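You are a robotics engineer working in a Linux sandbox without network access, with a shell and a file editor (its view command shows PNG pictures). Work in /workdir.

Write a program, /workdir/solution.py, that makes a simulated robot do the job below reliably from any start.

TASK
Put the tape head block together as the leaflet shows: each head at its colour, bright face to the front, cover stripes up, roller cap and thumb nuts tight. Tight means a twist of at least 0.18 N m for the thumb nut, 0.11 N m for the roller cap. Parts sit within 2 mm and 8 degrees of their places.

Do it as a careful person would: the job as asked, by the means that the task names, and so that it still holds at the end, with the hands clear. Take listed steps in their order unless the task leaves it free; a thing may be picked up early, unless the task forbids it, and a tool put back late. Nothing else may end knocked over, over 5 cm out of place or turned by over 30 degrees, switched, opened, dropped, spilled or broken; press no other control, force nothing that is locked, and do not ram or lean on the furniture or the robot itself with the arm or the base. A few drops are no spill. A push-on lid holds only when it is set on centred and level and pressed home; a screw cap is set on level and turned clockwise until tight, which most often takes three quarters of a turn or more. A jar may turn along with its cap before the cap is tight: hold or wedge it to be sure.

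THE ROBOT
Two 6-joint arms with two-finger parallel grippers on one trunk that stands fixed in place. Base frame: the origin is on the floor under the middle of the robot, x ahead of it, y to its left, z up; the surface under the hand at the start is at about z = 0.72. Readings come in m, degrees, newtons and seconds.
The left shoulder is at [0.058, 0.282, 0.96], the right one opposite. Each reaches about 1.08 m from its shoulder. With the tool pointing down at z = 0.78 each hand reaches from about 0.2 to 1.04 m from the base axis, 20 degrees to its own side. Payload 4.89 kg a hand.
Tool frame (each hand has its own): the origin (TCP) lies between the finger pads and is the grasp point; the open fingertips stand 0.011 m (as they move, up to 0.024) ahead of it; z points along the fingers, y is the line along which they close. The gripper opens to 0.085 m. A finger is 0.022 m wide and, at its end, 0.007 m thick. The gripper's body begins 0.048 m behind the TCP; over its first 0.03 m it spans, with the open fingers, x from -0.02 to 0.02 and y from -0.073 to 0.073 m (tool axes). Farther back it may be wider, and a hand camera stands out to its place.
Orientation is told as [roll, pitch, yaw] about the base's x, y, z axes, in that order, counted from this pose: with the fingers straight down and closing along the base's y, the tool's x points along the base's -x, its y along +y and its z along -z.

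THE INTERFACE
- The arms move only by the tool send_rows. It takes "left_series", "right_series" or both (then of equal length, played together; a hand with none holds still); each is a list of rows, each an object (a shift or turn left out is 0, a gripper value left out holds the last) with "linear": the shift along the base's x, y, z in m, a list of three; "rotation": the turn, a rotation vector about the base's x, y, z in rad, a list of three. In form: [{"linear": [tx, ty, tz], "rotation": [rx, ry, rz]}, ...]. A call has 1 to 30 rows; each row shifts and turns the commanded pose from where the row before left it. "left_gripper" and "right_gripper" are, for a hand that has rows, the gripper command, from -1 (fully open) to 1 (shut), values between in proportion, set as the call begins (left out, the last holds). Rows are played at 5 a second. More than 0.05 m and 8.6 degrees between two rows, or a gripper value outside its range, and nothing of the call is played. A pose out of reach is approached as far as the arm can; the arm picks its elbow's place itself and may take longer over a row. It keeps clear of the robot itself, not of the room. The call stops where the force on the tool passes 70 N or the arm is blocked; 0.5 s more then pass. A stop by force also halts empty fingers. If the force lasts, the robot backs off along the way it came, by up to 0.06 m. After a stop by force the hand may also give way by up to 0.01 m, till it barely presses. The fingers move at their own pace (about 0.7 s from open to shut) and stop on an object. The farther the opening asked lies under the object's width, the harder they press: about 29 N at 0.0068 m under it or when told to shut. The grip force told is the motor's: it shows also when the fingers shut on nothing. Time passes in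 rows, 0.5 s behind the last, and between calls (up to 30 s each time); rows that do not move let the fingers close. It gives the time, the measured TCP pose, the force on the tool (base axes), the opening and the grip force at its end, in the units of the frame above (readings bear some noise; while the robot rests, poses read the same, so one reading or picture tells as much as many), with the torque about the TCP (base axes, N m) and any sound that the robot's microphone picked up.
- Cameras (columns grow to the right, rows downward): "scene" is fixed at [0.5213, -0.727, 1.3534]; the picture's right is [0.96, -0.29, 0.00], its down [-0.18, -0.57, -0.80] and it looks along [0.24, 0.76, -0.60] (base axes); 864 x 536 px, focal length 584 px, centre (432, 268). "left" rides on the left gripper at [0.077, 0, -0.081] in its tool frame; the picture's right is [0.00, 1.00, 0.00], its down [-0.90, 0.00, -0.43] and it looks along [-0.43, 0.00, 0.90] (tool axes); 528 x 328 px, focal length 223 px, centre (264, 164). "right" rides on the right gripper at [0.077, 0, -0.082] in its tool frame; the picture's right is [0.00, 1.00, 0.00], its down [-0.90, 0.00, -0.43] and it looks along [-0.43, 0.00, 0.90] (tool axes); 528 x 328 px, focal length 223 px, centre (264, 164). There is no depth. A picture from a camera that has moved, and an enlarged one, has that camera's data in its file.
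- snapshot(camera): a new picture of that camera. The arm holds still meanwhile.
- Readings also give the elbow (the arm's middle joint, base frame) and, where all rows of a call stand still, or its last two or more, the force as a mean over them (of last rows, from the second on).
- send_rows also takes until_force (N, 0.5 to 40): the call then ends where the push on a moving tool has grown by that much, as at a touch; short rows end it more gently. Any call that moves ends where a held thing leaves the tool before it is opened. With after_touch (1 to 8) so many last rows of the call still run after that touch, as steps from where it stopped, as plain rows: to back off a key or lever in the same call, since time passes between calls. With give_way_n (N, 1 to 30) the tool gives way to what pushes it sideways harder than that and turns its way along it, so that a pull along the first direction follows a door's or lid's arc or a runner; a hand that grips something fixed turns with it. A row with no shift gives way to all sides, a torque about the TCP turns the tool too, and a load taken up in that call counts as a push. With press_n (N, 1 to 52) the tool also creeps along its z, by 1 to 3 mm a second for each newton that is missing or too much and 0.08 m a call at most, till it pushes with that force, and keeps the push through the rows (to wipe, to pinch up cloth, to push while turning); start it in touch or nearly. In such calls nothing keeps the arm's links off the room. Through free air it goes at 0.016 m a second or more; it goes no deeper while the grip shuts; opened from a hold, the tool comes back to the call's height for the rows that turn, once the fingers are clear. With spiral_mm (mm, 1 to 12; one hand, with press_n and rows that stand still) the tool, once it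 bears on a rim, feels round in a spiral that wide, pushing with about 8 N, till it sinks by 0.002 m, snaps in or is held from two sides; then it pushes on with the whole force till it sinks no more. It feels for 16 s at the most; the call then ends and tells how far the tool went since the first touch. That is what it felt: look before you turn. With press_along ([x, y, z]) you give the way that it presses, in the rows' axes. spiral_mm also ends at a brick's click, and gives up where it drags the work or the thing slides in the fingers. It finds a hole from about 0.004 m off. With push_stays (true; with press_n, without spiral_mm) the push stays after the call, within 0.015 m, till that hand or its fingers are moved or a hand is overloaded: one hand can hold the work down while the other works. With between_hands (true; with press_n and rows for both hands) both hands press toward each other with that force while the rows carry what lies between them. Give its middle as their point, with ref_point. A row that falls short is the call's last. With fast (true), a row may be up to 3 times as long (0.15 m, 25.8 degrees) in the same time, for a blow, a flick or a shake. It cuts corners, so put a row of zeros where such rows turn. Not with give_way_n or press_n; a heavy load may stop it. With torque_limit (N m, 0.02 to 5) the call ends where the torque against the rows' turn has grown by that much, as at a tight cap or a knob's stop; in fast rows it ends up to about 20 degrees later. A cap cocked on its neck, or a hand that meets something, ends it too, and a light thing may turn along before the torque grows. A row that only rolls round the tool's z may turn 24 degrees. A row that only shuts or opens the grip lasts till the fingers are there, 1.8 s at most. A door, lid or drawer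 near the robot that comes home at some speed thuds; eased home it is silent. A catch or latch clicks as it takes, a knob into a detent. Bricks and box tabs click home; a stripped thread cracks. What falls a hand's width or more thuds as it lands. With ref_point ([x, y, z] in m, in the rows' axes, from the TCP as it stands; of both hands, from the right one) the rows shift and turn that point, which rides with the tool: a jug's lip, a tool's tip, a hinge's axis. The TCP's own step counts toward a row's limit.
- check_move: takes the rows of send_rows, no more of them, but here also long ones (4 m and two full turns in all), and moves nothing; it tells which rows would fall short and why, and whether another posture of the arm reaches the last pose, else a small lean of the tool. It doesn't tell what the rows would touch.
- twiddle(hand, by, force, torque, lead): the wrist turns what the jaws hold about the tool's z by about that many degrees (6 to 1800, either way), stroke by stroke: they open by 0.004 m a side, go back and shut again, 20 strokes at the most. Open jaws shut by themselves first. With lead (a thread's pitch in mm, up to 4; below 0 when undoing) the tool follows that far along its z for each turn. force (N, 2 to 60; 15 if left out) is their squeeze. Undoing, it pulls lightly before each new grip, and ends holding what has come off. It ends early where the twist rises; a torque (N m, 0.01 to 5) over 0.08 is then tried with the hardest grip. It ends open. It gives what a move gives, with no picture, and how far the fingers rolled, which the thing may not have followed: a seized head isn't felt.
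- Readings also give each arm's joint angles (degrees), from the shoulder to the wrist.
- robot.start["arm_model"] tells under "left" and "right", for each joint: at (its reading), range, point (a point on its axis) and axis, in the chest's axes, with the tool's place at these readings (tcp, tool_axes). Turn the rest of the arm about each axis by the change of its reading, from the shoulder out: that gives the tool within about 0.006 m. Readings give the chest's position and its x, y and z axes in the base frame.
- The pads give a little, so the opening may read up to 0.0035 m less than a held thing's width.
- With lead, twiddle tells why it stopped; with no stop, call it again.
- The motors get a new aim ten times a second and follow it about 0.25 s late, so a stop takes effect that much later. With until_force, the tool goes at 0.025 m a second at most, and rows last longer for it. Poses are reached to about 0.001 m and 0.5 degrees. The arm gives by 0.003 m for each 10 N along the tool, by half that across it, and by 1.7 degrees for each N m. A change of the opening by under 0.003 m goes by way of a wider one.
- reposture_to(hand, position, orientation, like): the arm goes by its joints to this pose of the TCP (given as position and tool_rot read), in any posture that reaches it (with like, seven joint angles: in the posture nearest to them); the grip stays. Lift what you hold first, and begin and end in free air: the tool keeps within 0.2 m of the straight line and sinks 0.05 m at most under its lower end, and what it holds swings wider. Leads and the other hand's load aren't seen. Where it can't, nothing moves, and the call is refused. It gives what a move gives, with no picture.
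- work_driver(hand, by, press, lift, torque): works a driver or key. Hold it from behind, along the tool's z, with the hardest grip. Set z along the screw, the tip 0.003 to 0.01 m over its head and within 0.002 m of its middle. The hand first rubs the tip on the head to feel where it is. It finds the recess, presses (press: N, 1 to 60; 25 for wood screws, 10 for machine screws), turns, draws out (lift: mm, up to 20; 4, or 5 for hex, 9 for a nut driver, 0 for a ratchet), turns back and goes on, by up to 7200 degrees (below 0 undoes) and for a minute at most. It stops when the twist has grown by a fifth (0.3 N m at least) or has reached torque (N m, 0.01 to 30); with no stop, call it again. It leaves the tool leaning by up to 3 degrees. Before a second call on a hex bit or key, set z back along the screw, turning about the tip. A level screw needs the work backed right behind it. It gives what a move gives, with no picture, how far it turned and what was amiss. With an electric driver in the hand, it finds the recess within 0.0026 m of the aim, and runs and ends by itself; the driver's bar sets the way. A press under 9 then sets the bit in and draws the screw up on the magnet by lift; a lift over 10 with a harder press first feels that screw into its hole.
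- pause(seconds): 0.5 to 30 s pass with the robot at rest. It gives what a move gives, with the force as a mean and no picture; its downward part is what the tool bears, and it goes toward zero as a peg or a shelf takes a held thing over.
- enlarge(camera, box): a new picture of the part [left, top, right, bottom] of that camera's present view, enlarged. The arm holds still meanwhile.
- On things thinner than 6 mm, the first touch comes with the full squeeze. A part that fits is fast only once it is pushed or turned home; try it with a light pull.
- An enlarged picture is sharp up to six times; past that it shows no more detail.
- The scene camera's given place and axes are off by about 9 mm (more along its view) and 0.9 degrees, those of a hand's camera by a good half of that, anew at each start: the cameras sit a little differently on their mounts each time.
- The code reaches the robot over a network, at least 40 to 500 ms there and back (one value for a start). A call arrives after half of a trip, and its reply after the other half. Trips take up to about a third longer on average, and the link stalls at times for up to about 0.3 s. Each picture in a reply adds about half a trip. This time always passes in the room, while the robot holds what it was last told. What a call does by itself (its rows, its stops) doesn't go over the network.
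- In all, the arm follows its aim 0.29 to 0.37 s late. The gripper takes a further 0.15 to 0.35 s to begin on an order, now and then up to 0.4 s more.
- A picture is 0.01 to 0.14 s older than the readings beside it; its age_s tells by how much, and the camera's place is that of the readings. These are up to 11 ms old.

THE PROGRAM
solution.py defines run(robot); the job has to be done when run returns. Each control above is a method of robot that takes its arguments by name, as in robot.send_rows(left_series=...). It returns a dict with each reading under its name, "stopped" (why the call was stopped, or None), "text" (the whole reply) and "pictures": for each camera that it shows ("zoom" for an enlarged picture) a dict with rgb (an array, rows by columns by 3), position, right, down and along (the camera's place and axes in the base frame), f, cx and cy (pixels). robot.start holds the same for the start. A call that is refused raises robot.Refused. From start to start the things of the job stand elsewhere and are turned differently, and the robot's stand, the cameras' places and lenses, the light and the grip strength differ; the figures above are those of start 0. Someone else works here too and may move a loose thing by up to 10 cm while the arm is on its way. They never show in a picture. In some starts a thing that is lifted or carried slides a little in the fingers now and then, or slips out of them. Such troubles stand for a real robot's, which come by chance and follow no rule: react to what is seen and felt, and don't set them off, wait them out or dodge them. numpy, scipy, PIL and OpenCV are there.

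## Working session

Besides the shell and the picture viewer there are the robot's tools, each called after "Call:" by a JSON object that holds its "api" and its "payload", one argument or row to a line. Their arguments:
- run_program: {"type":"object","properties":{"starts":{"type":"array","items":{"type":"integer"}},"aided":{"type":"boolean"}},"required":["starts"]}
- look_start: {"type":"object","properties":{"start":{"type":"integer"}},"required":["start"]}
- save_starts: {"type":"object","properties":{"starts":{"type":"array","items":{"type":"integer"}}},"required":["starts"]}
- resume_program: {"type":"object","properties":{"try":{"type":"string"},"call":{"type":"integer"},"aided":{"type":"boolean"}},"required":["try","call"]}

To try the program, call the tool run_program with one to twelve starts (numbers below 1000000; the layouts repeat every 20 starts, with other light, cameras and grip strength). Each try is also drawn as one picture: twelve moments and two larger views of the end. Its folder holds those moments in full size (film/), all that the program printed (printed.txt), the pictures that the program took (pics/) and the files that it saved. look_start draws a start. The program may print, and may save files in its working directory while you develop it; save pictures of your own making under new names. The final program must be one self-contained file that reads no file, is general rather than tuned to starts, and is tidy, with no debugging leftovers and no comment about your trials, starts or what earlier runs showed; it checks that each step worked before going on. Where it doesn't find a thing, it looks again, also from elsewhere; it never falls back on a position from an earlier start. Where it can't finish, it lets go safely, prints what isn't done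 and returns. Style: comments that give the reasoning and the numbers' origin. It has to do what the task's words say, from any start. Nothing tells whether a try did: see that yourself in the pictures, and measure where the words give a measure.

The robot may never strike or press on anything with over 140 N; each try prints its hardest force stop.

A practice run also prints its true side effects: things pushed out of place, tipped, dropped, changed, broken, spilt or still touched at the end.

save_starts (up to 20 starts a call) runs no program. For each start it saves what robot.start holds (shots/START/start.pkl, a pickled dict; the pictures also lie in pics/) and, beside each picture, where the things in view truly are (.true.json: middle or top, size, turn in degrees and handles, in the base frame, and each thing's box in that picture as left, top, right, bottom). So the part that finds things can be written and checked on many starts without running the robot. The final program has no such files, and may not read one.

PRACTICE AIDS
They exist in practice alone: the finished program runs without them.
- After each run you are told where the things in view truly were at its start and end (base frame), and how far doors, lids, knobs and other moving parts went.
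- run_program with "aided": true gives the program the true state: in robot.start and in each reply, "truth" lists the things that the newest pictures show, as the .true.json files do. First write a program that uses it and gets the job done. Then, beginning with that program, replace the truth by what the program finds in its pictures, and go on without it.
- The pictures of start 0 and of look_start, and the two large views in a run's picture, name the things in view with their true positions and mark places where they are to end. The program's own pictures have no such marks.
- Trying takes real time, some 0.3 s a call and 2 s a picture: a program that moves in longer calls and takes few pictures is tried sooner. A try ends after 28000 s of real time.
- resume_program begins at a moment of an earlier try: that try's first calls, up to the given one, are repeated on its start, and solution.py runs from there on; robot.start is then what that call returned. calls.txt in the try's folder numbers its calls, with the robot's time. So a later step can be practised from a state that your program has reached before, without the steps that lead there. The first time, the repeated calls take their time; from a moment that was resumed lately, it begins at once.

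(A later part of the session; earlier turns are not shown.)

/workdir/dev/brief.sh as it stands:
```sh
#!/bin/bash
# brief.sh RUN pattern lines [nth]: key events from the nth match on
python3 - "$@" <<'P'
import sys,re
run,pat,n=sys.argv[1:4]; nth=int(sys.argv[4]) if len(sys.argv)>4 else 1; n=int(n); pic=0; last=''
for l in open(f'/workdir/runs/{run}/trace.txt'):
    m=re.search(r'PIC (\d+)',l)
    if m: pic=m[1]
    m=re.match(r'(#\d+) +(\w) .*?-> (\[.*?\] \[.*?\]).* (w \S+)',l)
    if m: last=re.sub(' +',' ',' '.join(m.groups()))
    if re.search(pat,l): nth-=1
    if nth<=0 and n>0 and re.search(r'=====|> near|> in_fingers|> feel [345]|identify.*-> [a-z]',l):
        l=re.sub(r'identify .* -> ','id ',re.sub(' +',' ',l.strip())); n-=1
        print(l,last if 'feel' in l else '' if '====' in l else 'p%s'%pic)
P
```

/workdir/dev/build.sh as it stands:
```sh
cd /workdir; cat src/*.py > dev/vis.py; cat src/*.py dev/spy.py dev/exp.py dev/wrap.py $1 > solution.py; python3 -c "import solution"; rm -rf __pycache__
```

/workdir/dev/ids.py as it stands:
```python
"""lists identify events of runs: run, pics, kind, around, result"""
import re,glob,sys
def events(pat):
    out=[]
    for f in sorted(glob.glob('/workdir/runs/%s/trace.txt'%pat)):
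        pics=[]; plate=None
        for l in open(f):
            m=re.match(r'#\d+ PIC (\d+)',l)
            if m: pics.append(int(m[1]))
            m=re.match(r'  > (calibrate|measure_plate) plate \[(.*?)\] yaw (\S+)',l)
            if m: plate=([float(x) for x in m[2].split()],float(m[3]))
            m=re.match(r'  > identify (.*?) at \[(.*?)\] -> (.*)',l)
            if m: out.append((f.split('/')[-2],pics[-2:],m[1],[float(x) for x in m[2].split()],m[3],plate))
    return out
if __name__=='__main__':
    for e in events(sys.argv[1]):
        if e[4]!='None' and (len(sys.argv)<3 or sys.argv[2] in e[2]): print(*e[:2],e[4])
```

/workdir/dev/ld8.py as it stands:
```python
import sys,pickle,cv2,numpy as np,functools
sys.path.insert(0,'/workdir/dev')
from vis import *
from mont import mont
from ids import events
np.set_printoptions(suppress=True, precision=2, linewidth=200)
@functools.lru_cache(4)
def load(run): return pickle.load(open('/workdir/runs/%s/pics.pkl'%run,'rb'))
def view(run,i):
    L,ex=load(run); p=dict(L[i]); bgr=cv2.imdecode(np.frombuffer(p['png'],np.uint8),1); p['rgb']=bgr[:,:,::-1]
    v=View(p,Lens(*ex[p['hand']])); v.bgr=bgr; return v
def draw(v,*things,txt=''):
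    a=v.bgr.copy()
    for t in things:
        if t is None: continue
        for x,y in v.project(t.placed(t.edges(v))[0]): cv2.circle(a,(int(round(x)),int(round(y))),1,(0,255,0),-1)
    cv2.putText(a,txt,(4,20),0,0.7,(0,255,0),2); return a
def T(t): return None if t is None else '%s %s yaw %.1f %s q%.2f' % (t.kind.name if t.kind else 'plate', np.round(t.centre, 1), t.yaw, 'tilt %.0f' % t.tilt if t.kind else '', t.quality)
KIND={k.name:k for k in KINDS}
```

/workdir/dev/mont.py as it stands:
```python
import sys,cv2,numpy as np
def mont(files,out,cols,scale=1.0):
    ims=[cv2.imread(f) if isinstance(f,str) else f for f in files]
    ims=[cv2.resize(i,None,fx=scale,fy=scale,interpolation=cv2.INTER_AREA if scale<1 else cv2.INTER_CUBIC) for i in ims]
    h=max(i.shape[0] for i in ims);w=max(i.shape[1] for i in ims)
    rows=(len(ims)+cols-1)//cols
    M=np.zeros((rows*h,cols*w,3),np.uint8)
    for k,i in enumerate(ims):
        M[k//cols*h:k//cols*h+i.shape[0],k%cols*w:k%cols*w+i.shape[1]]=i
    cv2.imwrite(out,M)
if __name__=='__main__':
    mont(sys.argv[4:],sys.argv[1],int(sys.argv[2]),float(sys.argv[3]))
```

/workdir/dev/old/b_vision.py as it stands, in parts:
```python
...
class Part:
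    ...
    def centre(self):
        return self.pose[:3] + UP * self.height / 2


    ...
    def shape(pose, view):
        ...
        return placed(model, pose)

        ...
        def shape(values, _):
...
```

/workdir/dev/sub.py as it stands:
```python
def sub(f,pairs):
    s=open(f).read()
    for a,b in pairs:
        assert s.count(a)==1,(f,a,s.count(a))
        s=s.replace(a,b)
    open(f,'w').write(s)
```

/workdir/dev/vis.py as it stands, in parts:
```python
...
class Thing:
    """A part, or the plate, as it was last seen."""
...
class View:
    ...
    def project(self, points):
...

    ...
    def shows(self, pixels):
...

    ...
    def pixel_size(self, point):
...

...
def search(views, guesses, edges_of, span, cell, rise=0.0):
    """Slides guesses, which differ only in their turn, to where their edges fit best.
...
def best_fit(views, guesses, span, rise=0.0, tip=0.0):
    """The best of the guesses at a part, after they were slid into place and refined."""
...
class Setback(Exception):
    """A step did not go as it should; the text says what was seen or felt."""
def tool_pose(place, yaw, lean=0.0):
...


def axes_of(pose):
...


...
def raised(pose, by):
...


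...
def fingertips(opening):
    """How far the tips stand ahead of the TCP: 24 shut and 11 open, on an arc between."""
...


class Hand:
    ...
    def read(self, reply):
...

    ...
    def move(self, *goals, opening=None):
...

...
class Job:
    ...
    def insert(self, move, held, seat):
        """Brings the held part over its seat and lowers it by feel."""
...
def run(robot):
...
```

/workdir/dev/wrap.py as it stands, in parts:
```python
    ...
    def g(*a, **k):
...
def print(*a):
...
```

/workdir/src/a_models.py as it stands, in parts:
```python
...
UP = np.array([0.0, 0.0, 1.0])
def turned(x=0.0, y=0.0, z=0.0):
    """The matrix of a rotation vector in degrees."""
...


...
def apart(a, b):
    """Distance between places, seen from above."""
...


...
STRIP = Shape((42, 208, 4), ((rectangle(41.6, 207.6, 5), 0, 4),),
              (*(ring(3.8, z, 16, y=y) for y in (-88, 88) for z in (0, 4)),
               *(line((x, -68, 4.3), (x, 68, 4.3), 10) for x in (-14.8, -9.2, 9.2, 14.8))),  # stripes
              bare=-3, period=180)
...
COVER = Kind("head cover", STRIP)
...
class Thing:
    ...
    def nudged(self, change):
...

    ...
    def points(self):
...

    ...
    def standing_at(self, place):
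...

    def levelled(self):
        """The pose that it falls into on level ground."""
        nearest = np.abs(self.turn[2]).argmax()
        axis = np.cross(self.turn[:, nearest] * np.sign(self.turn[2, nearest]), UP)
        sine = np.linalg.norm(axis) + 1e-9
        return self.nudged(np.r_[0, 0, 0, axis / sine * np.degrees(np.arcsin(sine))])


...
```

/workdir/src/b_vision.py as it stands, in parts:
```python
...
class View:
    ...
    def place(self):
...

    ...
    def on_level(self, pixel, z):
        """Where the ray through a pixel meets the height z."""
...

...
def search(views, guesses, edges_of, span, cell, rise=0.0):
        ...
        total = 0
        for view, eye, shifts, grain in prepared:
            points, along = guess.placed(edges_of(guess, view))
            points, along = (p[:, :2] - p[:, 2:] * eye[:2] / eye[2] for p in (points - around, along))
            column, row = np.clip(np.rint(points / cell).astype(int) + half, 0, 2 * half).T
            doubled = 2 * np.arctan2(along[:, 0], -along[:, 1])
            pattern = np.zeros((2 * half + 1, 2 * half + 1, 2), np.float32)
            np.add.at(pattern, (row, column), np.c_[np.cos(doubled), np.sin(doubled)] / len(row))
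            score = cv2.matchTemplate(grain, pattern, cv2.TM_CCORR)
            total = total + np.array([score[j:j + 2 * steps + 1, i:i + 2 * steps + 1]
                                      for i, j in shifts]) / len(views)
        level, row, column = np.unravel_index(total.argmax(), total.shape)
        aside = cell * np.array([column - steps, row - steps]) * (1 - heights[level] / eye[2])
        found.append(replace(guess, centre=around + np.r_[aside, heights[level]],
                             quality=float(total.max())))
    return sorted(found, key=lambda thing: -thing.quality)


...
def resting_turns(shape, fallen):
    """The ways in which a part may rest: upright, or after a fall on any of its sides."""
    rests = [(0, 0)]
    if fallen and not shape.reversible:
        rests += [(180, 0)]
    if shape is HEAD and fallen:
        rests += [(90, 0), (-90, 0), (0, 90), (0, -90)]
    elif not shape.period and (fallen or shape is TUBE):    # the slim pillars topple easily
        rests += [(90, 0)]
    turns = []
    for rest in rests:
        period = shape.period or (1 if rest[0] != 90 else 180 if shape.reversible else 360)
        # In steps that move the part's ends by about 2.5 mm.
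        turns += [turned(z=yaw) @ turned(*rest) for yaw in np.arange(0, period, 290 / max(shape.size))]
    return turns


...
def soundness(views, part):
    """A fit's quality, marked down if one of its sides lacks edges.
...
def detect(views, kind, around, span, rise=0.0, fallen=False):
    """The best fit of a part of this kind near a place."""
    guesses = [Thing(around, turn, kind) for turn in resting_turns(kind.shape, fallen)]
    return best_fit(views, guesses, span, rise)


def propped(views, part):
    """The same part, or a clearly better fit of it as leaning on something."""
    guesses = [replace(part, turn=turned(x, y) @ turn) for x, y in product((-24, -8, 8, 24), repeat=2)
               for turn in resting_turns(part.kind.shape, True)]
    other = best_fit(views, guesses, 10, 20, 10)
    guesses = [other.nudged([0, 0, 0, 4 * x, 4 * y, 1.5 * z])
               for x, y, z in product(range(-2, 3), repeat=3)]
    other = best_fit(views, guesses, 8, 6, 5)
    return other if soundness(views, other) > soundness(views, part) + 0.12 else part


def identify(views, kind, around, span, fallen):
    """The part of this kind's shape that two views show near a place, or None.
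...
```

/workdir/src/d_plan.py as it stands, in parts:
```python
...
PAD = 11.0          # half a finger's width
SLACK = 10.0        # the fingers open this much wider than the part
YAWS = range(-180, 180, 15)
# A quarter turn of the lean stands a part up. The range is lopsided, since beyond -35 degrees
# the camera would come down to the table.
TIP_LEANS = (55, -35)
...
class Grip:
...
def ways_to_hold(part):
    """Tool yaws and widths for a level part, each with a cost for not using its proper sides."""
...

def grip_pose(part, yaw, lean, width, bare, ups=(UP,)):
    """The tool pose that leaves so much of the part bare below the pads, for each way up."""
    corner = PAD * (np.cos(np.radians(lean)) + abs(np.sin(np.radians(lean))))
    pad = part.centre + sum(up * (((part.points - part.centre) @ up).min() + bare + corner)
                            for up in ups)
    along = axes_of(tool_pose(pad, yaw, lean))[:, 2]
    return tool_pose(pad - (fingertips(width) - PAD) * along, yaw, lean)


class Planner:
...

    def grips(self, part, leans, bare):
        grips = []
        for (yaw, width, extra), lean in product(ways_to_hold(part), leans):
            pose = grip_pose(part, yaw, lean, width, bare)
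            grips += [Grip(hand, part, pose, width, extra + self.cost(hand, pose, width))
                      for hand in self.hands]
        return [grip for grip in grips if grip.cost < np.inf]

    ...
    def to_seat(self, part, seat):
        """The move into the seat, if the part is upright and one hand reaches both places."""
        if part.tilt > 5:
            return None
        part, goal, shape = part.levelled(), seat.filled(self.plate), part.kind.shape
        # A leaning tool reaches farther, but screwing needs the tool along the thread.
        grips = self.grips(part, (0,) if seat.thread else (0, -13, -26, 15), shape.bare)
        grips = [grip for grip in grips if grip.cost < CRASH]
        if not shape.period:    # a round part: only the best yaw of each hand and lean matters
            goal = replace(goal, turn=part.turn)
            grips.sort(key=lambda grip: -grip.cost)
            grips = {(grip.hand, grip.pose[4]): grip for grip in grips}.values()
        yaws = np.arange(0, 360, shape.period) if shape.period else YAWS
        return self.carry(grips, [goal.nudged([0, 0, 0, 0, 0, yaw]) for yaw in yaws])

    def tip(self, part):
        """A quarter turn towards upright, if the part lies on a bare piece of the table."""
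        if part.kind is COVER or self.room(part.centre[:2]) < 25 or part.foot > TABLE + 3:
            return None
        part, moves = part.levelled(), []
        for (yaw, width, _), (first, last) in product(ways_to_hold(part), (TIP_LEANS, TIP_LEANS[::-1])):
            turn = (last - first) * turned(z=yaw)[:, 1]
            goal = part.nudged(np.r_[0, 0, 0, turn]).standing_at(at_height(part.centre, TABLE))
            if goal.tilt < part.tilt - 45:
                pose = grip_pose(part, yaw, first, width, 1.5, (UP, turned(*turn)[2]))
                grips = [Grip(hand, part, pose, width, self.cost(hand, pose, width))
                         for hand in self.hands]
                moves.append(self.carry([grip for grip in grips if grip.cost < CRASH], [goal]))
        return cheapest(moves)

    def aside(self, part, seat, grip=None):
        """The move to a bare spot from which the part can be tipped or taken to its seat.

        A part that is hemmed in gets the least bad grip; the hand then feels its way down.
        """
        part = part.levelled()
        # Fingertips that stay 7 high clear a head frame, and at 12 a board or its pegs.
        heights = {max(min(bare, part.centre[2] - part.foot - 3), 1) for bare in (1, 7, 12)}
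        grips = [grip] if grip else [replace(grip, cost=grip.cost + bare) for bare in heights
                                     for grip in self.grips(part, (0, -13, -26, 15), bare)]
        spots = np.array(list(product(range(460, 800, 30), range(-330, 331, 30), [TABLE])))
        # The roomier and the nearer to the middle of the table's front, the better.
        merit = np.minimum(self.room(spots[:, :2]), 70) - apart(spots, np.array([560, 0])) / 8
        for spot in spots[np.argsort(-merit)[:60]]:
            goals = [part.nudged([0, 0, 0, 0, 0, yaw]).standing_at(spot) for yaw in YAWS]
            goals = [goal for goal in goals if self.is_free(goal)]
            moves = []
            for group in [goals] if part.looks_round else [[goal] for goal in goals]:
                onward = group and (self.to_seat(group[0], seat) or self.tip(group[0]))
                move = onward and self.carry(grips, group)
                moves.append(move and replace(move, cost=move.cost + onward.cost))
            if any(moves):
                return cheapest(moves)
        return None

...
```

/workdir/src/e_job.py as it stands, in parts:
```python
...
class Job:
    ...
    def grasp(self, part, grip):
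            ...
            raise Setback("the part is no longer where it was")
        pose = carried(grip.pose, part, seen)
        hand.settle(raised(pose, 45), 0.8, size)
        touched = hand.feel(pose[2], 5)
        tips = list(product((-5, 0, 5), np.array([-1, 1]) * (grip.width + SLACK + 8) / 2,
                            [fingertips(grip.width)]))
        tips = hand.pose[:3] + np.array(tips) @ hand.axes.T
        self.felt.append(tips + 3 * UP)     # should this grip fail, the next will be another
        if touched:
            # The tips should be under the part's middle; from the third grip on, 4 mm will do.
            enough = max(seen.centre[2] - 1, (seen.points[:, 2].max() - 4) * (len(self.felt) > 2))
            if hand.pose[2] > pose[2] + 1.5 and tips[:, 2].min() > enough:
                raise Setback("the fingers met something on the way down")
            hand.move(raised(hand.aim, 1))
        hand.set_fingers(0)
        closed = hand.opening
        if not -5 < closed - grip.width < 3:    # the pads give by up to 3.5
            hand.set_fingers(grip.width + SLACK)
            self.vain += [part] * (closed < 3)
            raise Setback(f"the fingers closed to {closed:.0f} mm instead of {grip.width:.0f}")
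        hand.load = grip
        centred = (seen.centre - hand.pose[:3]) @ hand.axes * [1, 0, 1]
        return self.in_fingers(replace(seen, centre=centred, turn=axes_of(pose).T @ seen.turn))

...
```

View /tmp/a.png

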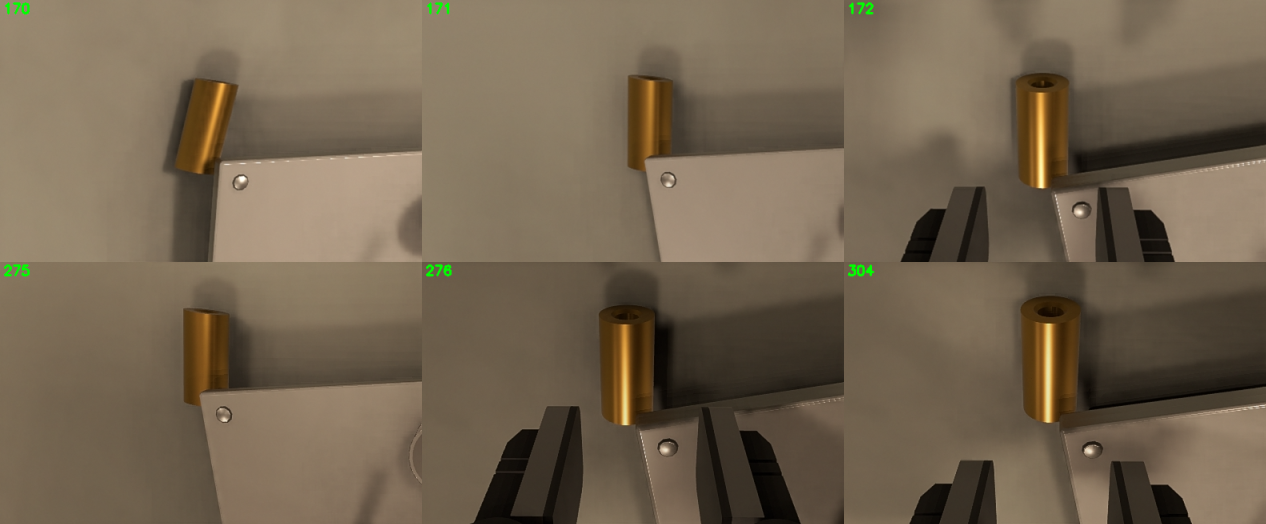

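```bash
cd /workdir && bash dev/brief.sh 014_start404 "cover: INJ" 24;  bash dev/brief.sh 014_start405 "cover: INJ" 13; bash dev/brief.sh 014_start409 "cover: INJ" 20; bash dev/brief.sh 014_start402 "cover: INJ" 6; awk '/cover: INJ/{n++} n>=1' runs/014_start402/trace.txt | grep -B1 "scan.*cover\|identify" | grep -v "^--" | cut -c1-150 | head -12
```

```text
===== head cover: INJECTED drop 
> id head cover [786.6 -93.5 732.2] yaw 92.0 tilt 24 q0.74 p383
> near [ 0.03 -0.32 0. ] yaw -0.1 q0.73 p384
> feel 5 False -0.8 #838 R [786.6 -94.9 751.8] [1.9, -0.2, 0.2] w 52.2/0
===== head cover: the fingers closed to 14 mm instead of 42 
> id head cover [788.3 -84.2 729.3] yaw 91.0 tilt 19 q0.77 p391
> near [-0.04 -0.25 0. ] yaw -0.1 q0.70 p392
> feel 5 False 0.4 #860 R [788.9 -84.1 750.3] [0.8, 0.4, -0.1] w 52.4/0
===== head cover: the fingers closed to 0 mm instead of 42 
> id head cover [789.5 -68. 727.5] yaw 90.1 tilt 15 q0.75 p399
> near [ 0.3 -0.72 0. ] yaw -0.3 q0.67 p400
> feel 5 False 1.7 #880 R [787.4 -67.6 752.1] [0.0, -12.9, -0.2] w 52.2/0
===== head cover: the fingers closed to 0 mm instead of 42 
> id head cover [794.4 -49.9 727.6] yaw 81.4 tilt 14 q0.72 p407
> near [ 0.09 -0.57 0. ] yaw -0.4 q0.60 p408
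> feel 5 True 2.2 #901 R [794.7 -50.7 750.4] [-8.6, 0.0, 0.0] w 52.3/0
===== head cover: the fingers closed to 0 mm instead of 42 
> id head cover [798.2 -37.9 722.5] yaw 74.2 tilt 0 q0.63 p415
> id head cover [798.4 -37.5 722.6] yaw 74.6 tilt 0 q0.62 p419
> id head cover [798.6 -37.9 722.7] yaw 74.8 tilt 0 q0.69 p436
> near [ 1. -0.46 0. ] yaw -0.0 q0.66 p437
> feel 5 True 22.7 #979 L [796.5 -37.4 767.4] [-15.0, -13.1, -0.2] w 52.4/0
===== head cover: the fingers met something on the way down 
> id head cover [798.5 -37.5 723.4] yaw 74.8 tilt 0 q0.65 p444
===== head cover: INJECTED drop 
> id head cover [ 897.4 -324. 745.6] yaw 16.1 tilt 14 q0.81 p255
> near [-0.02 0.42 0. ] yaw 0.1 q0.93 p256
> feel 5 False 0.3 #634 R [ 898.3 -322.6 765. ] [-74.4, 0.0, -0.2] w 51.9/0
===== head cover: the fingers closed to 0 mm instead of 42 
> id head cover [ 880.1 -327.3 741.6] yaw -178.8 tilt 16 q0.76 p263
> near [0.02 0.03 0. ] yaw -0.2 q0.69 p264
> feel 5 False -0.9 #655 R [ 879. -327.6 758.4] [-88.8, 0.2, 0.1] w 52.5/0
===== head cover: the fingers closed to 20 mm instead of 42 
> id head cover [ 879.2 -327.3 741.4] yaw 1.3 tilt 17 q0.79 p271
> near [-0.04 -0.4 0. ] yaw -0.1 q0.61 p272
> feel 5 False 0.5 #678 R [ 880.7 -326.8 761.6] [-88.7, -13.1, -0.3] w 52.4/0
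===== head cover: the fingers closed to 20 mm instead of 42 
===== head cover: INJECTED drop 
> id head cover [ 842.3 -119.5 738.5] yaw 113.0 tilt 12 q0.82 p244
> near [ 0.35 -0.28 0. ] yaw -0.2 q0.54 p245
> feel 5 True 6.1 #591 R [ 840. -121. 762.6] [22.3, -0.1, 0.0] w 52.0/0
===== head cover: the fingers met something on the way down 
> id head cover [ 842.3 -119.5 738.8] yaw 113.0 tilt 13 q0.85 p252
> near [ 0.09 -0.43 0. ] yaw -0.2 q0.55 p253
> feel 5 True 5.8 #611 R [ 840.8 -120.2 762.4] [22.2, 0.1, -0.1] w 52.0/0
===== head cover: the fingers met something on the way down 
> id head cover [ 842.2 -119.6 738.5] yaw 112.9 tilt 12 q0.81 p260
> near [ 0.39 -0.19 0. ] yaw -0.1 q0.52 p261
> feel 5 True 6.1 #630 R [ 840.8 -120.6 762.5] [22.3, 0.1, -0.2] w 51.9/0
===== head cover: the fingers closed to 0 mm instead of 42 
> id head cover [835.6 -99. 734. ] yaw 106.5 tilt 0 q0.73 p268
> near [0.45 0.26 0. ] yaw 0.0 q0.76 p269
> feel 5 False 1.5 #652 R [836.7 -98.2 750.3] [16.5, 0.1, -0.4] w 52.2/0
> in_fingers [-0.17 -0.51 19.69] q0.59 p270
> in_fingers [-0.01 -0.44 19.69] q0.61 p272
> feel 4 True 19.0 #664 R [784.5 69.1 817.7] [24.1, -0.1, -0.4] w 42.0/22
> id head cover [784.8 70.4 782.8] yaw 114.0 tilt 0 q0.70 p275
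===== head cover: INJECTED drop 
===== Stopped: a head cover is nowhere to be seen. 
===== Not done: head cover, thumb nut, thumb nut 
#382 PIC 158 right [117.0, 63.0, 411.0, 246.0] 
  > identify head cover at [708. 131. 782.] -> None
#385 PIC 159 right [46.0, 0.0, 486.0, 273.0] 
  > scan head cover 1046,-64 q0.49
#391 PIC 162 right [126.0, 84.0, 419.0, 266.0] 
  > identify head cover at [1031.  -60.  746.] -> None
#397 PIC 164 right [72.0, 0.0, 512.0, 273.0] 
  > scan head cover 1152,-84 q0.50 | head cover 980,41 q0.49 | head cover 1168,75 q0.44
#403 PIC 167 right [134.0, 79.0, 427.0, 261.0] 
  > identify head cover at [1146.  -83.  746.] -> None
#409 PIC 170 right [130.0, 82.0, 423.0, 265.0] 
  > identify head cover at [980.  41. 746.] -> None
```

```bash
cd /workdir && cat > dev/pick.py <<'E'
import sys; sys.path.insert(0,'/workdir/dev')
from ld8 import *
ims=[]; cols=int(sys.argv[1])
for a in sys.argv[2:]:
    if '_' in a: run=a; continue
    ims.append(cv2.resize(draw(view(run,int(a)),txt=run[9:]+' '+a),(420,261),interpolation=cv2.INTER_AREA))
ims+=[ims[0]*0]*(-len(ims)%cols)
cv2.imwrite('/tmp/a.png',np.vstack([np.hstack(ims[i:i+cols]) for i in range(0,len(ims),cols)]))
E
python3 dev/pick.py 3 014_start404 383 384 436 014_start405 255 256 272 014_start409 244 245 014_start402 159
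```

```text
(no output)
```

View /tmp/a.png

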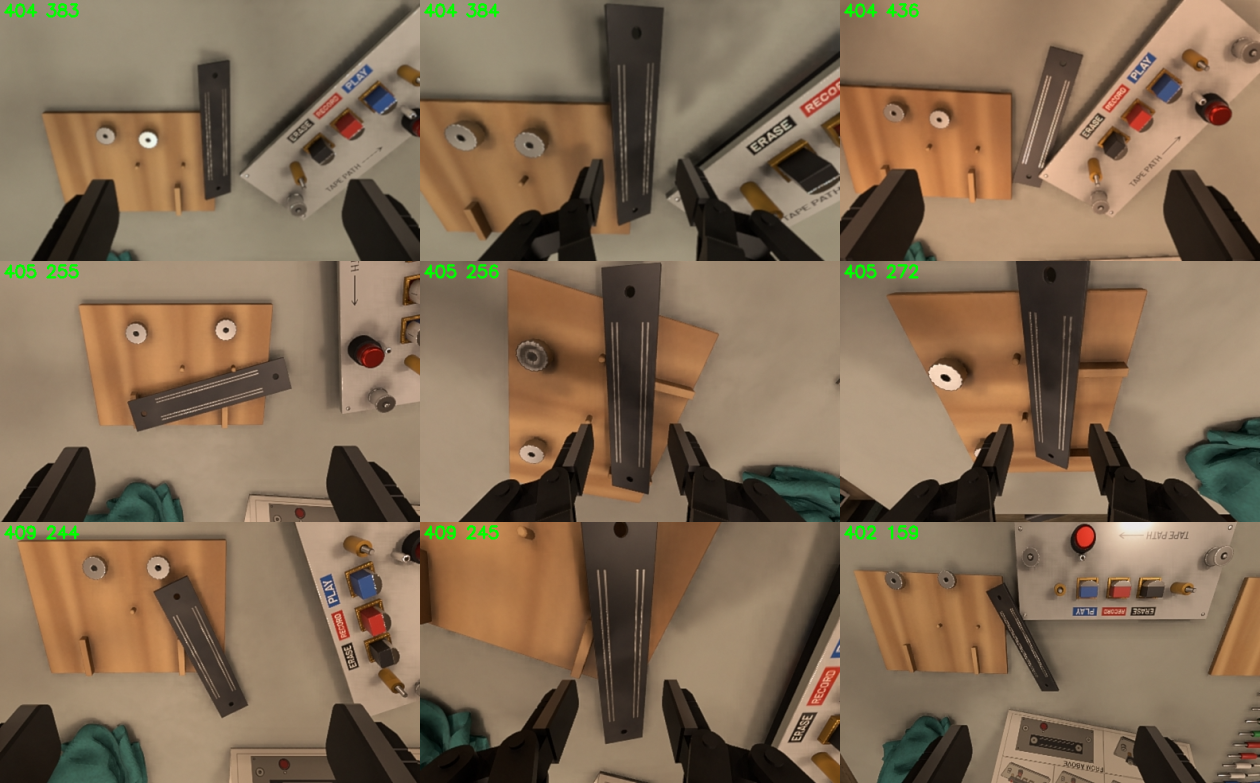

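```bash
cd /workdir && bash dev/brief.sh 014_start408 "nut: INJ" 30 | cut -c1-110;  bash dev/brief.sh 014_start409 "erase head: INJ" 22 | grep -v near| cut -c1-110; bash dev/brief.sh 014_start412 "pinch roller: INJ" 14 | grep -v near| cut -c1-110
```

```text
===== thumb nut: INJECTED drop 
> id thumb nut [916. -44.7 726.2] yaw -0.0 tilt 180 q0.73 p238
> near [-0.12 -0.28 0. ] yaw -1.8 q0.77 p239
> feel 5 False 1.2 #559 R [913.2 -46.5 747.4] [28.4, -12.9, 0.4] w 36.4/0
> in_fingers [ 1.25 0.43 20.75] q0.76 p240
> feel 3 True 13.1 #564 R [637.7 88.1 747.3] [29.8, -13.1, 0.1] w 24.8/43
> id thumb nut [640.4 90.5 726. ] yaw 0.1 tilt 180 q0.76 p242
> near [-0.53 -0.11 0. ] yaw 1.6 q0.74 p243
> feel 5 False -0.2 #574 L [628.8 90.2 746.7] [1.6, -34.7, -0.1] w 35.6/0
> in_fingers [ 2.68 0.12 22.35] q0.74 p244
> feel 3 True 12.6 #579 L [659.4 89.9 744.5] [0.3, 54.9, 0.0] w 24.8/43
> id thumb nut [639.6 89.9 732.2] yaw -88.8 tilt 90 q0.69 p246
> near [0.08 0.4 0. ] yaw -2.2 q0.71 p247
> feel 5 False 0.1 #588 L [622.4 90.2 747. ] [-0.8, -35.5, -0.1] w 36.5/0
> in_fingers [-5.99 0.54 22.34] q0.86 p248
> feel 3 True 12.7 #593 L [655.5 90.6 744.6] [1.3, 55.1, 0.2] w 24.9/43
> id thumb nut [640.6 90.7 727.6] yaw 0.1 tilt 0 q0.89 p250
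> near [ 0.18 -0.18 0. ] yaw 0.0 q0.88 p251
> feel 5 False -0.2 #602 L [640.8 90.7 746.1] [-14.9, 0.2, 0.2] w 35.7/0
> in_fingers [ 0.72 0.21 19.3 ] q0.92 p252
> in_fingers [ 3.4 0.5 19.3] q0.85 p254
===== thumb nut: the part has shifted in the fingers 
> feel 3 True 15.6 #611 L [639.3 90.1 749.9] [-14.9, 0.1, 0.1] w 24.9/43
> id thumb nut [637.1 90.6 726.2] yaw 0.1 tilt 0 q0.87 p256
> near [0.11 0.21 0. ] yaw 0.0 q0.89 p257
> feel 5 False -0.5 #620 L [637.1 91.4 745.8] [-15.0, 0.1, 0.0] w 35.7/0
> in_fingers [-0.07 0.33 18.9 ] q0.88 p258
> in_fingers [ 3.69 0.44 18.89] q0.82 p260
===== thumb nut: the part has shifted in the fingers 
===== thumb nut: the part has slipped out of the fingers 
===== erase head: INJECTED drop 
> id erase head [826.2 87.7 742.3] yaw 24.7 tilt 90 q0.75 p62
> id erase head [741.8 51.1 742.9] yaw -65.8 tilt 90 q0.76 p73
> id erase head [743. 51.6 742.6] yaw -65.8 tilt 98 q0.81 p75
> id erase head [783. 69.6 749.3] yaw -155.3 tilt 90 q0.71 p77
> id erase head [907.6 249.6 732.6] yaw 136.1 tilt 91 q0.80 p81
> feel 5 False 1.5 #154 L [908. 251.3 747.1] [49.4, 0.1, 0.0] w 32.3/0
===== erase head: the fingers closed to 26 mm instead of 22 
> id erase head [825.6 87.6 744.3] yaw 24.4 tilt 90 q0.81 p84
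> id erase head [905.4 251.1 732.8] yaw 136.2 tilt 92 q0.81 p95
> feel 5 False -0.3 #179 L [904.2 252.1 745.1] [-41.4, -0.1, 0.3] w 35.7/0
> in_fingers [-0.84 -0.96 12.21] q0.89 p97
> feel 3 True 12.7 #184 L [548.9 2.8 745. ] [-115.5, 0.2, 0.0] w 26.9/22
> id erase head [548.2 1.1 733.3] yaw 66.6 tilt 89 q0.81 p99
> feel 5 False -0.6 #193 L [560.9 -5.9 744.4] [-26.3, 55.3, 0.1] w 32.4/0
===== erase head: the fingers closed to 27 mm instead of 22 
> id erase head [827.7 88.1 739.7] yaw -64.5 tilt 90 q0.83 p102
> id erase head [548.7 1.8 732.9] yaw 67.8 tilt 88 q0.80 p113
===== pinch roller: INJECTED drop 
> id pinch roller [788.1 197.7 728.6] yaw -0.0 tilt 0 q0.90 p108
> feel 5 True 5.9 #252 L [786.5 198.1 751.8] [-0.2, 0.0, 0.1] w 41.9/0
===== pinch roller: the fingers met something on the way down 
> id pinch roller [787.5 197.9 729.2] yaw 0.1 tilt 0 q0.88 p122
> feel 5 True 6.2 #276 L [788.3 198. 752.1] [-60.3, 0.1, 0.1] w 42.7/0
===== pinch roller: the fingers met something on the way down 
> id pinch roller [787.9 197.8 728.9] yaw -0.0 tilt 0 q0.89 p136
> feel 5 True 6.2 #299 L [788.1 197.9 752.1] [60.0, 0.0, 0.1] w 41.9/0
> in_fingers [-0.25 0.55 24.4 ] q0.89 p138
> in_fingers [ 0.09 0.57 24.4 ] q0.89 p140
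```

```bash
cd /workdir && python3 - <<'E'
import re,glob,numpy as np,collections
D=collections.defaultdict(list)
for f in glob.glob('runs/01[1-4]*/trace.txt'):
    for l in open(f):
        m=re.match(r'#\d+ +\w \d+r \[.*?\] +-> .* F \[(.*?)\] M .* w (\S+)/',l)
        if m and 'STOP' not in l: D[round(float(m[2])/3)*3].append(float(m[1].split(',')[2]))
for k in sorted(D): print(k,len(D[k]),np.round(np.median(D[k]),2),end=' | ')
E
grep -h "w 4[12]\../[234]" runs/01[1-4]*/trace.txt | grep -v "{'" | sed -E 's/.* F \[[^,]*, [^,]*, ([^]]*)\].*/\1/' | sort -n | awk '{a[NR]=$1} END{print "\ncover",NR,a[int(NR/2)]}'
```

```text
0 164 0.11 | 15 461 -0.43 | 21 528 -0.21 | 24 1296 -0.4 | 27 665 -0.05 | 30 437 -0.02 | 33 1001 -0.04 | 36 357 0.05 | 39 380 0.13 | 42 478 -0.29 | 51 289 0.09 | 54 90 0.02 | 84 3301 0.06 | 87 2 0.06 | 
cover 218 -1.17
```

```bash
cd /workdir && cat > /tmp/p.py <<'E'
import sys; sys.path.insert(0,'dev')
from sub import sub
sub('src/a_models.py',[
('''        nearest = np.abs(self.turn[2]).argmax()
''','''        nearest = np.abs(self.turn[2] / self.kind.shape.size).argmax()
'''),
])
sub('src/b_vision.py',[
('''    elif not shape.period and (fallen''','''    elif shape is STRIP and fallen:     # with one long edge on a board or a rail
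        rests += [(0, roll) for roll in (-55, -40, -20, 20, 40, 55)]
    elif not shape.period and (fallen'''),
('''    guesses = [replace(part, turn=turned(x, y) @ turn) for x, y in product((-24, -8, 8, 24), repeat=2)
               for turn in resting_turns(part.kind.shape, True)]
''','''    turns = [turn for turn in resting_turns(part.kind.shape, True)
             if part.kind is not COVER or abs(turn[:, 1] @ part.turn[:, 1]) > 0.99]
    guesses = [replace(part, turn=turned(x, y) @ turn)
               for x, y in product((-24, -8, 8, 24), repeat=2) for turn in turns]
'''),
])
sub('src/d_plan.py',[
('''YAWS = range(-180, 180, 15)
''','''YAWS = range(-180, 180, 15)
LEANS = (0, -13, -26, 15)       # a leaning tool reaches farther, or past a neighbour
'''),
('''def grip_pose(part, yaw, lean, width, bare, ups=(UP,)):
    """The tool pose that leaves so much of the part bare below the pads, for each way up."""
    corner = PAD * (np.cos(np.radians(lean)) + abs(np.sin(np.radians(lean))))
    pad = part.centre + sum(up * (((part.points - part.centre) @ up).min() + bare + corner)
                            for up in ups)
    along = axes_of(tool_pose(pad, yaw, lean))[:, 2]
    return tool_pose(pad - (fingertips(width) - PAD) * along, yaw, lean)
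''','''def piece_at(part, place):
    """The points of a part that matter for a grip there; only the cover has others."""
    distances = apart(part.points, place)
    return part.points[distances < distances.min() + 25]


def grip_pose(part, place, angles, width, bare, ups=(UP,)):
    """The tool pose that leaves so much of the part bare below the pads, for each way up."""
    lean, piece = np.radians(angles[1]), piece_at(part, place) - place
    corner = PAD * (np.cos(lean) + abs(np.sin(lean)))
    pose = np.r_[place + sum(up * ((piece @ up).min() + bare + corner) for up in ups), angles]
    pose[:3] -= (fingertips(width) - PAD) * axes_of(pose)[:, 2]
    return pose


def between_pads(part, pose, width):
    """How wide a part is between the pads, and how far both tips reach past its widest place."""
    axes = axes_of(pose)
    tips = pose[:3] + fingertips(width) * axes[:, 2]
    _, y, z = ((piece_at(part, tips) - tips) @ axes).T
    return np.ptp(y), -max(z[side > side.max() - 1].min() for side in (y, -y))
'''),
('''    def grips(self, part, leans, bare):
        grips = []
        for (yaw, width, extra), lean in product(ways_to_hold(part), leans):
            pose = grip_pose(part, yaw, lean, width, bare)
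            grips += [Grip(hand, part, pose, width, extra + self.cost(hand, pose, width))
                      for hand in self.hands]
        return''','''    def grips(self, part, leans, heights, shifts=(0,)):
        """The grips at these leans, heights of the fingertips and shifts along the pads."""
        level, grips = part.levelled(), []
        for (yaw, width, extra), shift in product(ways_to_hold(level), shifts):
            along, across, _ = (part.turn @ level.turn.T @ turned(z=yaw)).T
            flank = 0 if level.looks_round else ((part.points - part.centre) @ along).max()
            if abs(shift) > max(flank, PAD) - 3:
                continue
            # A part that lies askew has a side propped up. Rolled by 11 degrees, the fingers
            # get hold of the cover both on even ground and astride a board's edge.
            slope = np.degrees(np.arcsin(across[2]))
            for lean, bare in product(leans, heights):
                pose = grip_pose(part, part.centre + shift * along,
                                 (yaw, lean, np.clip(slope, -11, 11)), width, bare)
                cost = extra + bare - min(heights) + (abs(slope) + abs(shift)) / 2
                grips += [Grip(hand, level, pose, width, cost + self.cost(hand, pose, width))
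                          for hand in self.hands]
        return'''),
('''        # A leaning tool reaches farther, but screwing needs the tool along the thread.
        grips = self.grips(part, (0,) if seat.thread else (0, -13, -26, 15), shape.bare)
''','''        # Screwing needs the tool along the thread.
        grips = self.grips(part, [0] if seat.thread else LEANS, [shape.bare])
'''),
('''                pose = grip_pose(part, yaw, first, width, 1.5, (UP, turned(*turn)[2]))
''','''                ups = UP, turned(*turn)[2]
                pose = grip_pose(part, part.centre, (yaw, first, 0), width, 1.5, ups)
'''),
('''        part = part.levelled()
        # Fingertips that stay 7 high clear a head frame, and at 12 a board or its pegs.
        heights = {max(min(bare, part.centre[2] - part.foot - 3), 1) for bare in (1, 7, 12)}
        grips = [grip] if grip else [replace(grip, cost=grip.cost + bare) for bare in heights
                                     for grip in self.grips(part, (0, -13, -26, 15), bare)]
''','''        level = part.levelled()
        # Fingertips that stay 7 high clear a head frame, and at 12 a board or its pegs.
        heights = {min(bare, level.centre[2] - level.foot - 3) for bare in (1, 7, 12)}
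        # Held more than 50 off its middle, the cover's 1.2 N could turn it between the pads.
        shifts = (0, -7, 7, -12, 12, -25, 25, -50, 50)
        grips = [grip] if grip else self.grips(part, LEANS, heights, shifts)
'''),
('''            goals = [part.nudged([0, 0, 0, 0, 0, yaw]).standing_at(spot) for yaw in YAWS]''','''            goals = [level.nudged([0, 0, 0, 0, 0, yaw]).standing_at(spot) for yaw in YAWS]'''),
('''[goals] if part.looks_round else''','''[goals] if level.looks_round else'''),
])
sub('src/e_job.py',[
('''        if touched:
            # The tips should be under the part's middle; from the third grip on, 4 mm will do.
            enough = max(seen.centre[2] - 1, (seen.points[:, 2].max() - 4) * (len(self.felt) > 2))
            if hand.pose[2] > pose[2] + 1.5 and tips[:, 2].min() > enough:
                raise Setback("the fingers met something on the way down")
            hand.move(raised(hand.aim, 1))
''','''        extent, bite = between_pads(seen, hand.pose, grip.width)
        if touched:
            # A grip should bite by 7 mm, or half the cover; from the third on, 3.5 will do.
            enough = min(7 if len(self.felt) < 3 else 3.5, min(part.kind.shape.size) / 2)
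            if hand.pose[2] > pose[2] + 1.5 and bite < enough:
                raise Setback("the fingers met something on the way down")
            hand.move(raised(hand.aim, 0.7))    # the tips advance as they close
'''),
('''        if not -5 < closed - grip.width < 3:    # the pads give by up to 3.5''','''        if not grip.width - 5 < closed < max(grip.width, extent) + 3:   # the pads give by 3.5'''),
])
E
python3 /tmp/p.py && sh dev/build.sh && cat > dev/t_cover.py <<'E'
import sys,time; sys.path.insert(0,'/workdir/dev')
from ld8 import *
ims=[]
t=time.time(); v=view('014_start402',159); p=detect([v],COVER,v.on_level(v.size/2,740),320/1.2,15,True); print(T(p),soundness([v],p),time.time()-t); ims.append(draw(v,p))
for run,i,c in [('014_start404',383,(786,-93)),('014_start404',436,(798,-38)),('014_start405',255,(897,-324)),('014_start409',244,(842,-119)),('014_start409',268,(835,-99))]:
    t=time.time(); vs=[view(run,k) for k in (i-2,i-1,i)]; p=identify(vs,COVER,np.r_[c,746.],24,True); print(run,T(p),np.degrees(np.arcsin(p.turn[2,:2])),time.time()-t); ims.append(draw(view(run,i+1),p))
ims=[cv2.resize(a,(420,261),interpolation=cv2.INTER_AREA) for a in ims]
cv2.imwrite('/tmp/a.png',np.vstack([np.hstack(ims[:3]),np.hstack(ims[3:])]))
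E
export OMP_NUM_THREADS=1 OPENBLAS_NUM_THREADS=1; python3 dev/t_cover.py;  python3 dev/t_plan.py "[0,5,16,17]"
```

```text
head cover [971.7  89.9 739.8] yaw 170.5 tilt 55 q0.54 0.54375 4.856619834899902
014_start404 head cover [786.6 -93.5 732.2] yaw 92.0 tilt 24 q0.74 [-23.49   1.01] 24.166621923446655
014_start404 head cover [798.6 -37.9 722.7] yaw 74.7 tilt 0 q0.69 [0. 0.] 25.889188289642334
014_start405 head cover [ 897.4 -323.4  746.1] yaw 16.3 tilt 20 q0.65 [20.  0.] 27.11895990371704
014_start409 head cover [ 842.3 -119.5  738.5] yaw 113.0 tilt 12 q0.82 [-11.03   5.69] 28.603556156158447
014_start409 head cover [835.6 -99.  734. ] yaw 106.5 tilt 0 q0.72 [0. 0.] 11.552203178405762
0 he:L he:L he:L ro:L ro:L ro:L ca:R pi:R pi:R(15,30,l-13,w16,c11) co:R nu:R nu:ASIDER(0,15,l0,w26,c6)@550,-120L 2s
5 he:L(-6,101,l0,w24,c13) he:L he:L ro:L ro:L(0,-30,l-26,w21,c25) ro:L(-15,-60,l-13,w32,c19) ca:R pi:ASIDER(-93,12,l0,w16,c40)@580,0TIPR(12,12,l-35,w16,c38)R pi:R(-15,15,l-13,w16,c9) co:R nu:R nu:R 2s
16 he:L he:L he:L ro:L ro:L ro:R ca:R pi:R pi:ASIDER(-3,27,l0,w16,c31)@550,0TIPR(27,27,l55,w16,c31)R co:R nu:R nu:R 2s
17 he:L(85,-104,l0,w22,c25) he:L(-185,-14,l0,w24,c15) he:L(85,-104,l0,w22,c25) ro:L ro:L ro:L ca:ASIDER(0,30,l0,w26,c4)@580,0L pi:R pi:ASIDER(-87,18,l0,w16,c37)@580,0TIPR(18,18,l55,w16,c35)R co:R nu:R nu:R 2s
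```

View /tmp/a.png

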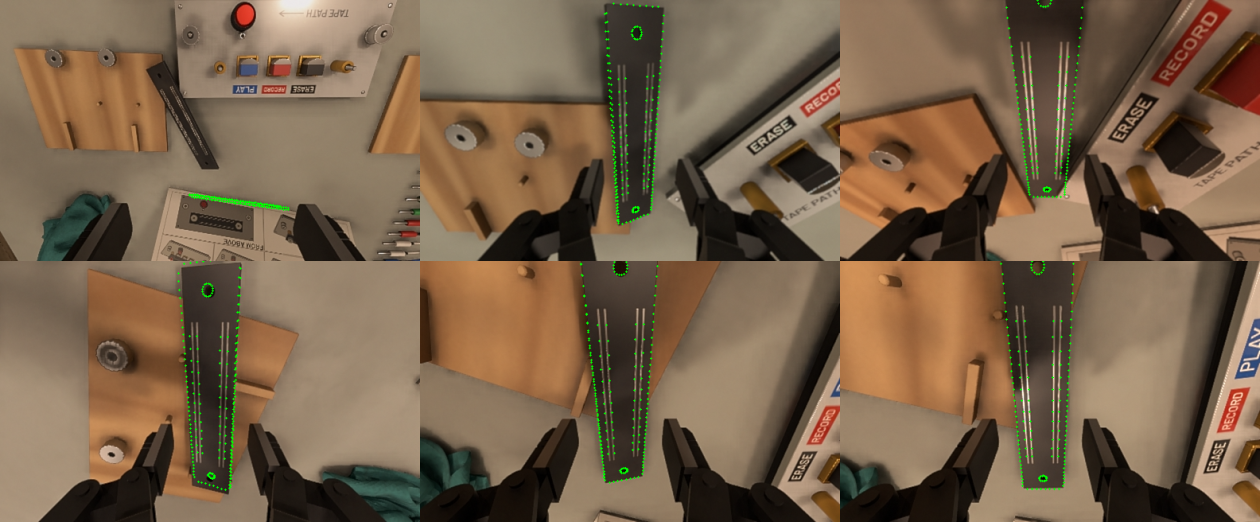

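```bash
cd /workdir && cat > /tmp/t.py <<'E'
import sys,time; sys.path.insert(0,'/workdir/dev')
from ld8 import *
import re
L=open('runs/014_start402/trace.txt').read().split('cover: INJ')[1].split('\n')
idx=[int(re.search(r'PIC (\d+)',L[i-1])[1]) for i,l in enumerate(L) if '> scan' in l]
c=np.array([800,-12,740.])
for i in idx:
    v=view('014_start402',i)
    if not v.shows(v.project(c)): continue
    gs=[Thing(c,turned(z=y)@turned(p)@turned(0,r),COVER) for y in np.arange(108,122,1.4) for r in range(-70,71,10) for p in (0,)]
    cell=max(0.8,2*v.pixel_size(c)); R=search([v],gs,Thing.edges,30,cell); p=best_fit([v],gs,30,15)
    m=v.on_level(v.size/2,740)
    G=search([v],[Thing(m,t,COVER) for t in resting_turns(STRIP,True)],Thing.edges,320/1.2,max(0.8,2*v.pixel_size(m)))
    k=[j for j,g in enumerate(G) if apart(g.centre,c)<20]
    print(i,m.round(),'cell %.1f'%cell,'rough %.2f t%.0f'%(R[0].quality,R[0].tilt),T(p),'%.2f'%soundness([v],p),'| top %.2f t%.0f'%(G[0].quality,G[0].tilt),'rank',k[:1],[round(G[j].quality,2) for j in k[:1]])
E
python3 /tmp/t.py
```

```text
159 [814.  30. 740.] cell 2.8 rough 0.71 t70 head cover [801.2 -13.5 732.6] yaw 115.0 tilt 30 q0.76 0.76 | top 0.67 t40 rank [0] [0.67]
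163 [580.  30. 740.] cell 3.5 rough 0.68 t60 head cover [789.9   1.1 753.3] yaw 116.5 tilt 60 q0.64 0.55 | top 0.68 t55 rank [8] [0.63]
176 [ 579. -419.  740.] cell 3.5 rough 0.71 t50 head cover [796.7   6.3 746.5] yaw 111.1 tilt 50 q0.59 0.55 | top 0.63 t55 rank [] []
177 [581. 411. 740.] cell 3.6 rough 0.51 t30 head cover [792.8 -13.  743.2] yaw 120.2 tilt 30 q0.45 0.45 | top 0.72 t55 rank [] []
180 [866. 111. 740.] cell 2.7 rough 0.74 t70 head cover [803.  -32.4 726.1] yaw 117.7 tilt 70 q0.47 0.47 | top 0.66 t55 rank [8] [0.6]
181 [582. 111. 740.] cell 3.5 rough 0.69 t50 head cover [794.7 -14.8 737.7] yaw 121.6 tilt 50 q0.41 0.41 | top 0.69 t55 rank [10] [0.61]
182 [ 864. -345.  740.] cell 2.6 rough 0.70 t50 head cover [798.9 -31.2 724.5] yaw 111.6 tilt 50 q0.42 0.38 | top 0.54 t55 rank [] []
184 [ 578. -345.  740.] cell 3.5 rough 0.66 t60 head cover [789.7  -6.2 761.1] yaw 112.0 tilt 60 q0.67 0.55 | top 0.64 t55 rank [] []
```

```bash
cd /workdir && cat > /tmp/p.py <<'E'
import sys; sys.path.insert(0,'dev')
from sub import sub
sub('src/b_vision.py',[
('''for roll in (-55, -40, -20, 20, 40, 55)]''','''for roll in (-45, -30, -15, 15, 30, 45)]'''),
('''    return best_fit(views, guesses, span, rise)
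''','''    part = best_fit(views, guesses, span, rise, tip=10 * (fallen and kind is COVER))
    return part.levelled() if part.tilt < 4 else part
'''),
('''            score = cv2.matchTemplate(grain, pattern, cv2.TM_CCORR)
''','''            if np.linalg.eigvalsh(np.cov(points.T))[0] < 5 ** 2:
                pattern /= 2        # seen edge-on, a flat thing would fit any straight line
            score = cv2.matchTemplate(grain, pattern, cv2.TM_CCORR)
'''),
])
E
python3 /tmp/p.py && sh dev/build.sh && export OMP_NUM_THREADS=1 OPENBLAS_NUM_THREADS=1; python3 dev/t_cover.py; python3 dev/ids.py '01[34]_start[34]0[48]' cover | grep -v "tilt [1-9]" | cut -c1-100 | head -20
```

```text
head cover [800.2 -11.9 740.4] yaw 111.8 tilt 32 q0.79 0.7939914163090128 4.483006954193115
014_start404 head cover [786.6 -93.5 732.2] yaw 92.0 tilt 24 q0.74 [-23.49   1.01] 10.577398300170898
014_start404 head cover [798.5 -38.3 723.1] yaw 74.6 tilt 6 q0.66 [6.31 0.16] 24.246388912200928
014_start405 head cover [ 897.9 -323.8  744.3] yaw 16.4 tilt 18 q0.79 [17.37 -3.62] 10.909788846969604
014_start409 head cover [ 842.3 -119.5  738.5] yaw 113.0 tilt 12 q0.82 [-10.98   5.69] 11.207460165023804
014_start409 head cover [835.7 -99.1 734. ] yaw 106.5 tilt 0 q0.74 [-0. -0.] 11.597532749176025
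013_start304 [35, 36] head cover [ 894.1 -210.   745.3] yaw -179.9 tilt 0 q0.75
013_start304 [131, 132] head cover [579.8  -0.8 723.4] yaw 0.1 tilt 0 q0.90
013_start304 [137, 138] head cover [579.5  -0.5 723.4] yaw 0.1 tilt 0 q0.93
013_start304 [143, 144] head cover [579.1  -0.8 728.8] yaw 0.2 tilt 0 q0.84
013_start304 [149, 150] head cover [584.4  -0.6 728.5] yaw -179.9 tilt 0 q0.82
013_start304 [155, 156] head cover [585.2  -0.5 723. ] yaw 0.2 tilt 0 q0.89
013_start304 [161, 162] head cover [584.4  -0.7 728.7] yaw 0.2 tilt 0 q0.83
013_start304 [171, 172] head cover [583.8  -0.6 728.7] yaw 0.0 tilt 0 q0.86
013_start304 [177, 178] head cover [583.6  -0.8 729.3] yaw -180.0 tilt 0 q0.85
013_start304 [192, 193] head cover [583.8  -0.8 729. ] yaw -180.0 tilt 0 q0.85
013_start304 [231, 232] head cover [588.8  -0.9 724.1] yaw 1.9 tilt 0 q0.95
013_start304 [237, 238] head cover [756.5  70.9 783.6] yaw 50.3 tilt 0 q0.86
013_start308 [33, 34] head cover [ 930.2 -357.4  743.8] yaw 175.3 tilt 0 q0.61
013_start308 [51, 52] head cover [ 930.2 -357.3  743.4] yaw 175.0 tilt 0 q0.58
013_start308 [84, 85] head cover [ 930.5 -357.4  743.5] yaw 175.2 tilt 0 q0.57
013_start308 [96, 97] head cover [ 929.9 -357.3  744.1] yaw 175.3 tilt 0 q0.60
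013_start308 [100, 101] head cover [ 930.2 -357.3  743.5] yaw 175.2 tilt 0 q0.62
013_start308 [103, 104] head cover [ 930.2 -357.4  743.8] yaw 175.2 tilt 0 q0.62
013_start308 [107, 108] head cover [ 929.9 -357.3  743.7] yaw 175.3 tilt 0 q0.64
014_start404 [38, 39] head cover [ 893.6 -209.7  744.7] yaw 179.7 tilt 0 q0.63
```

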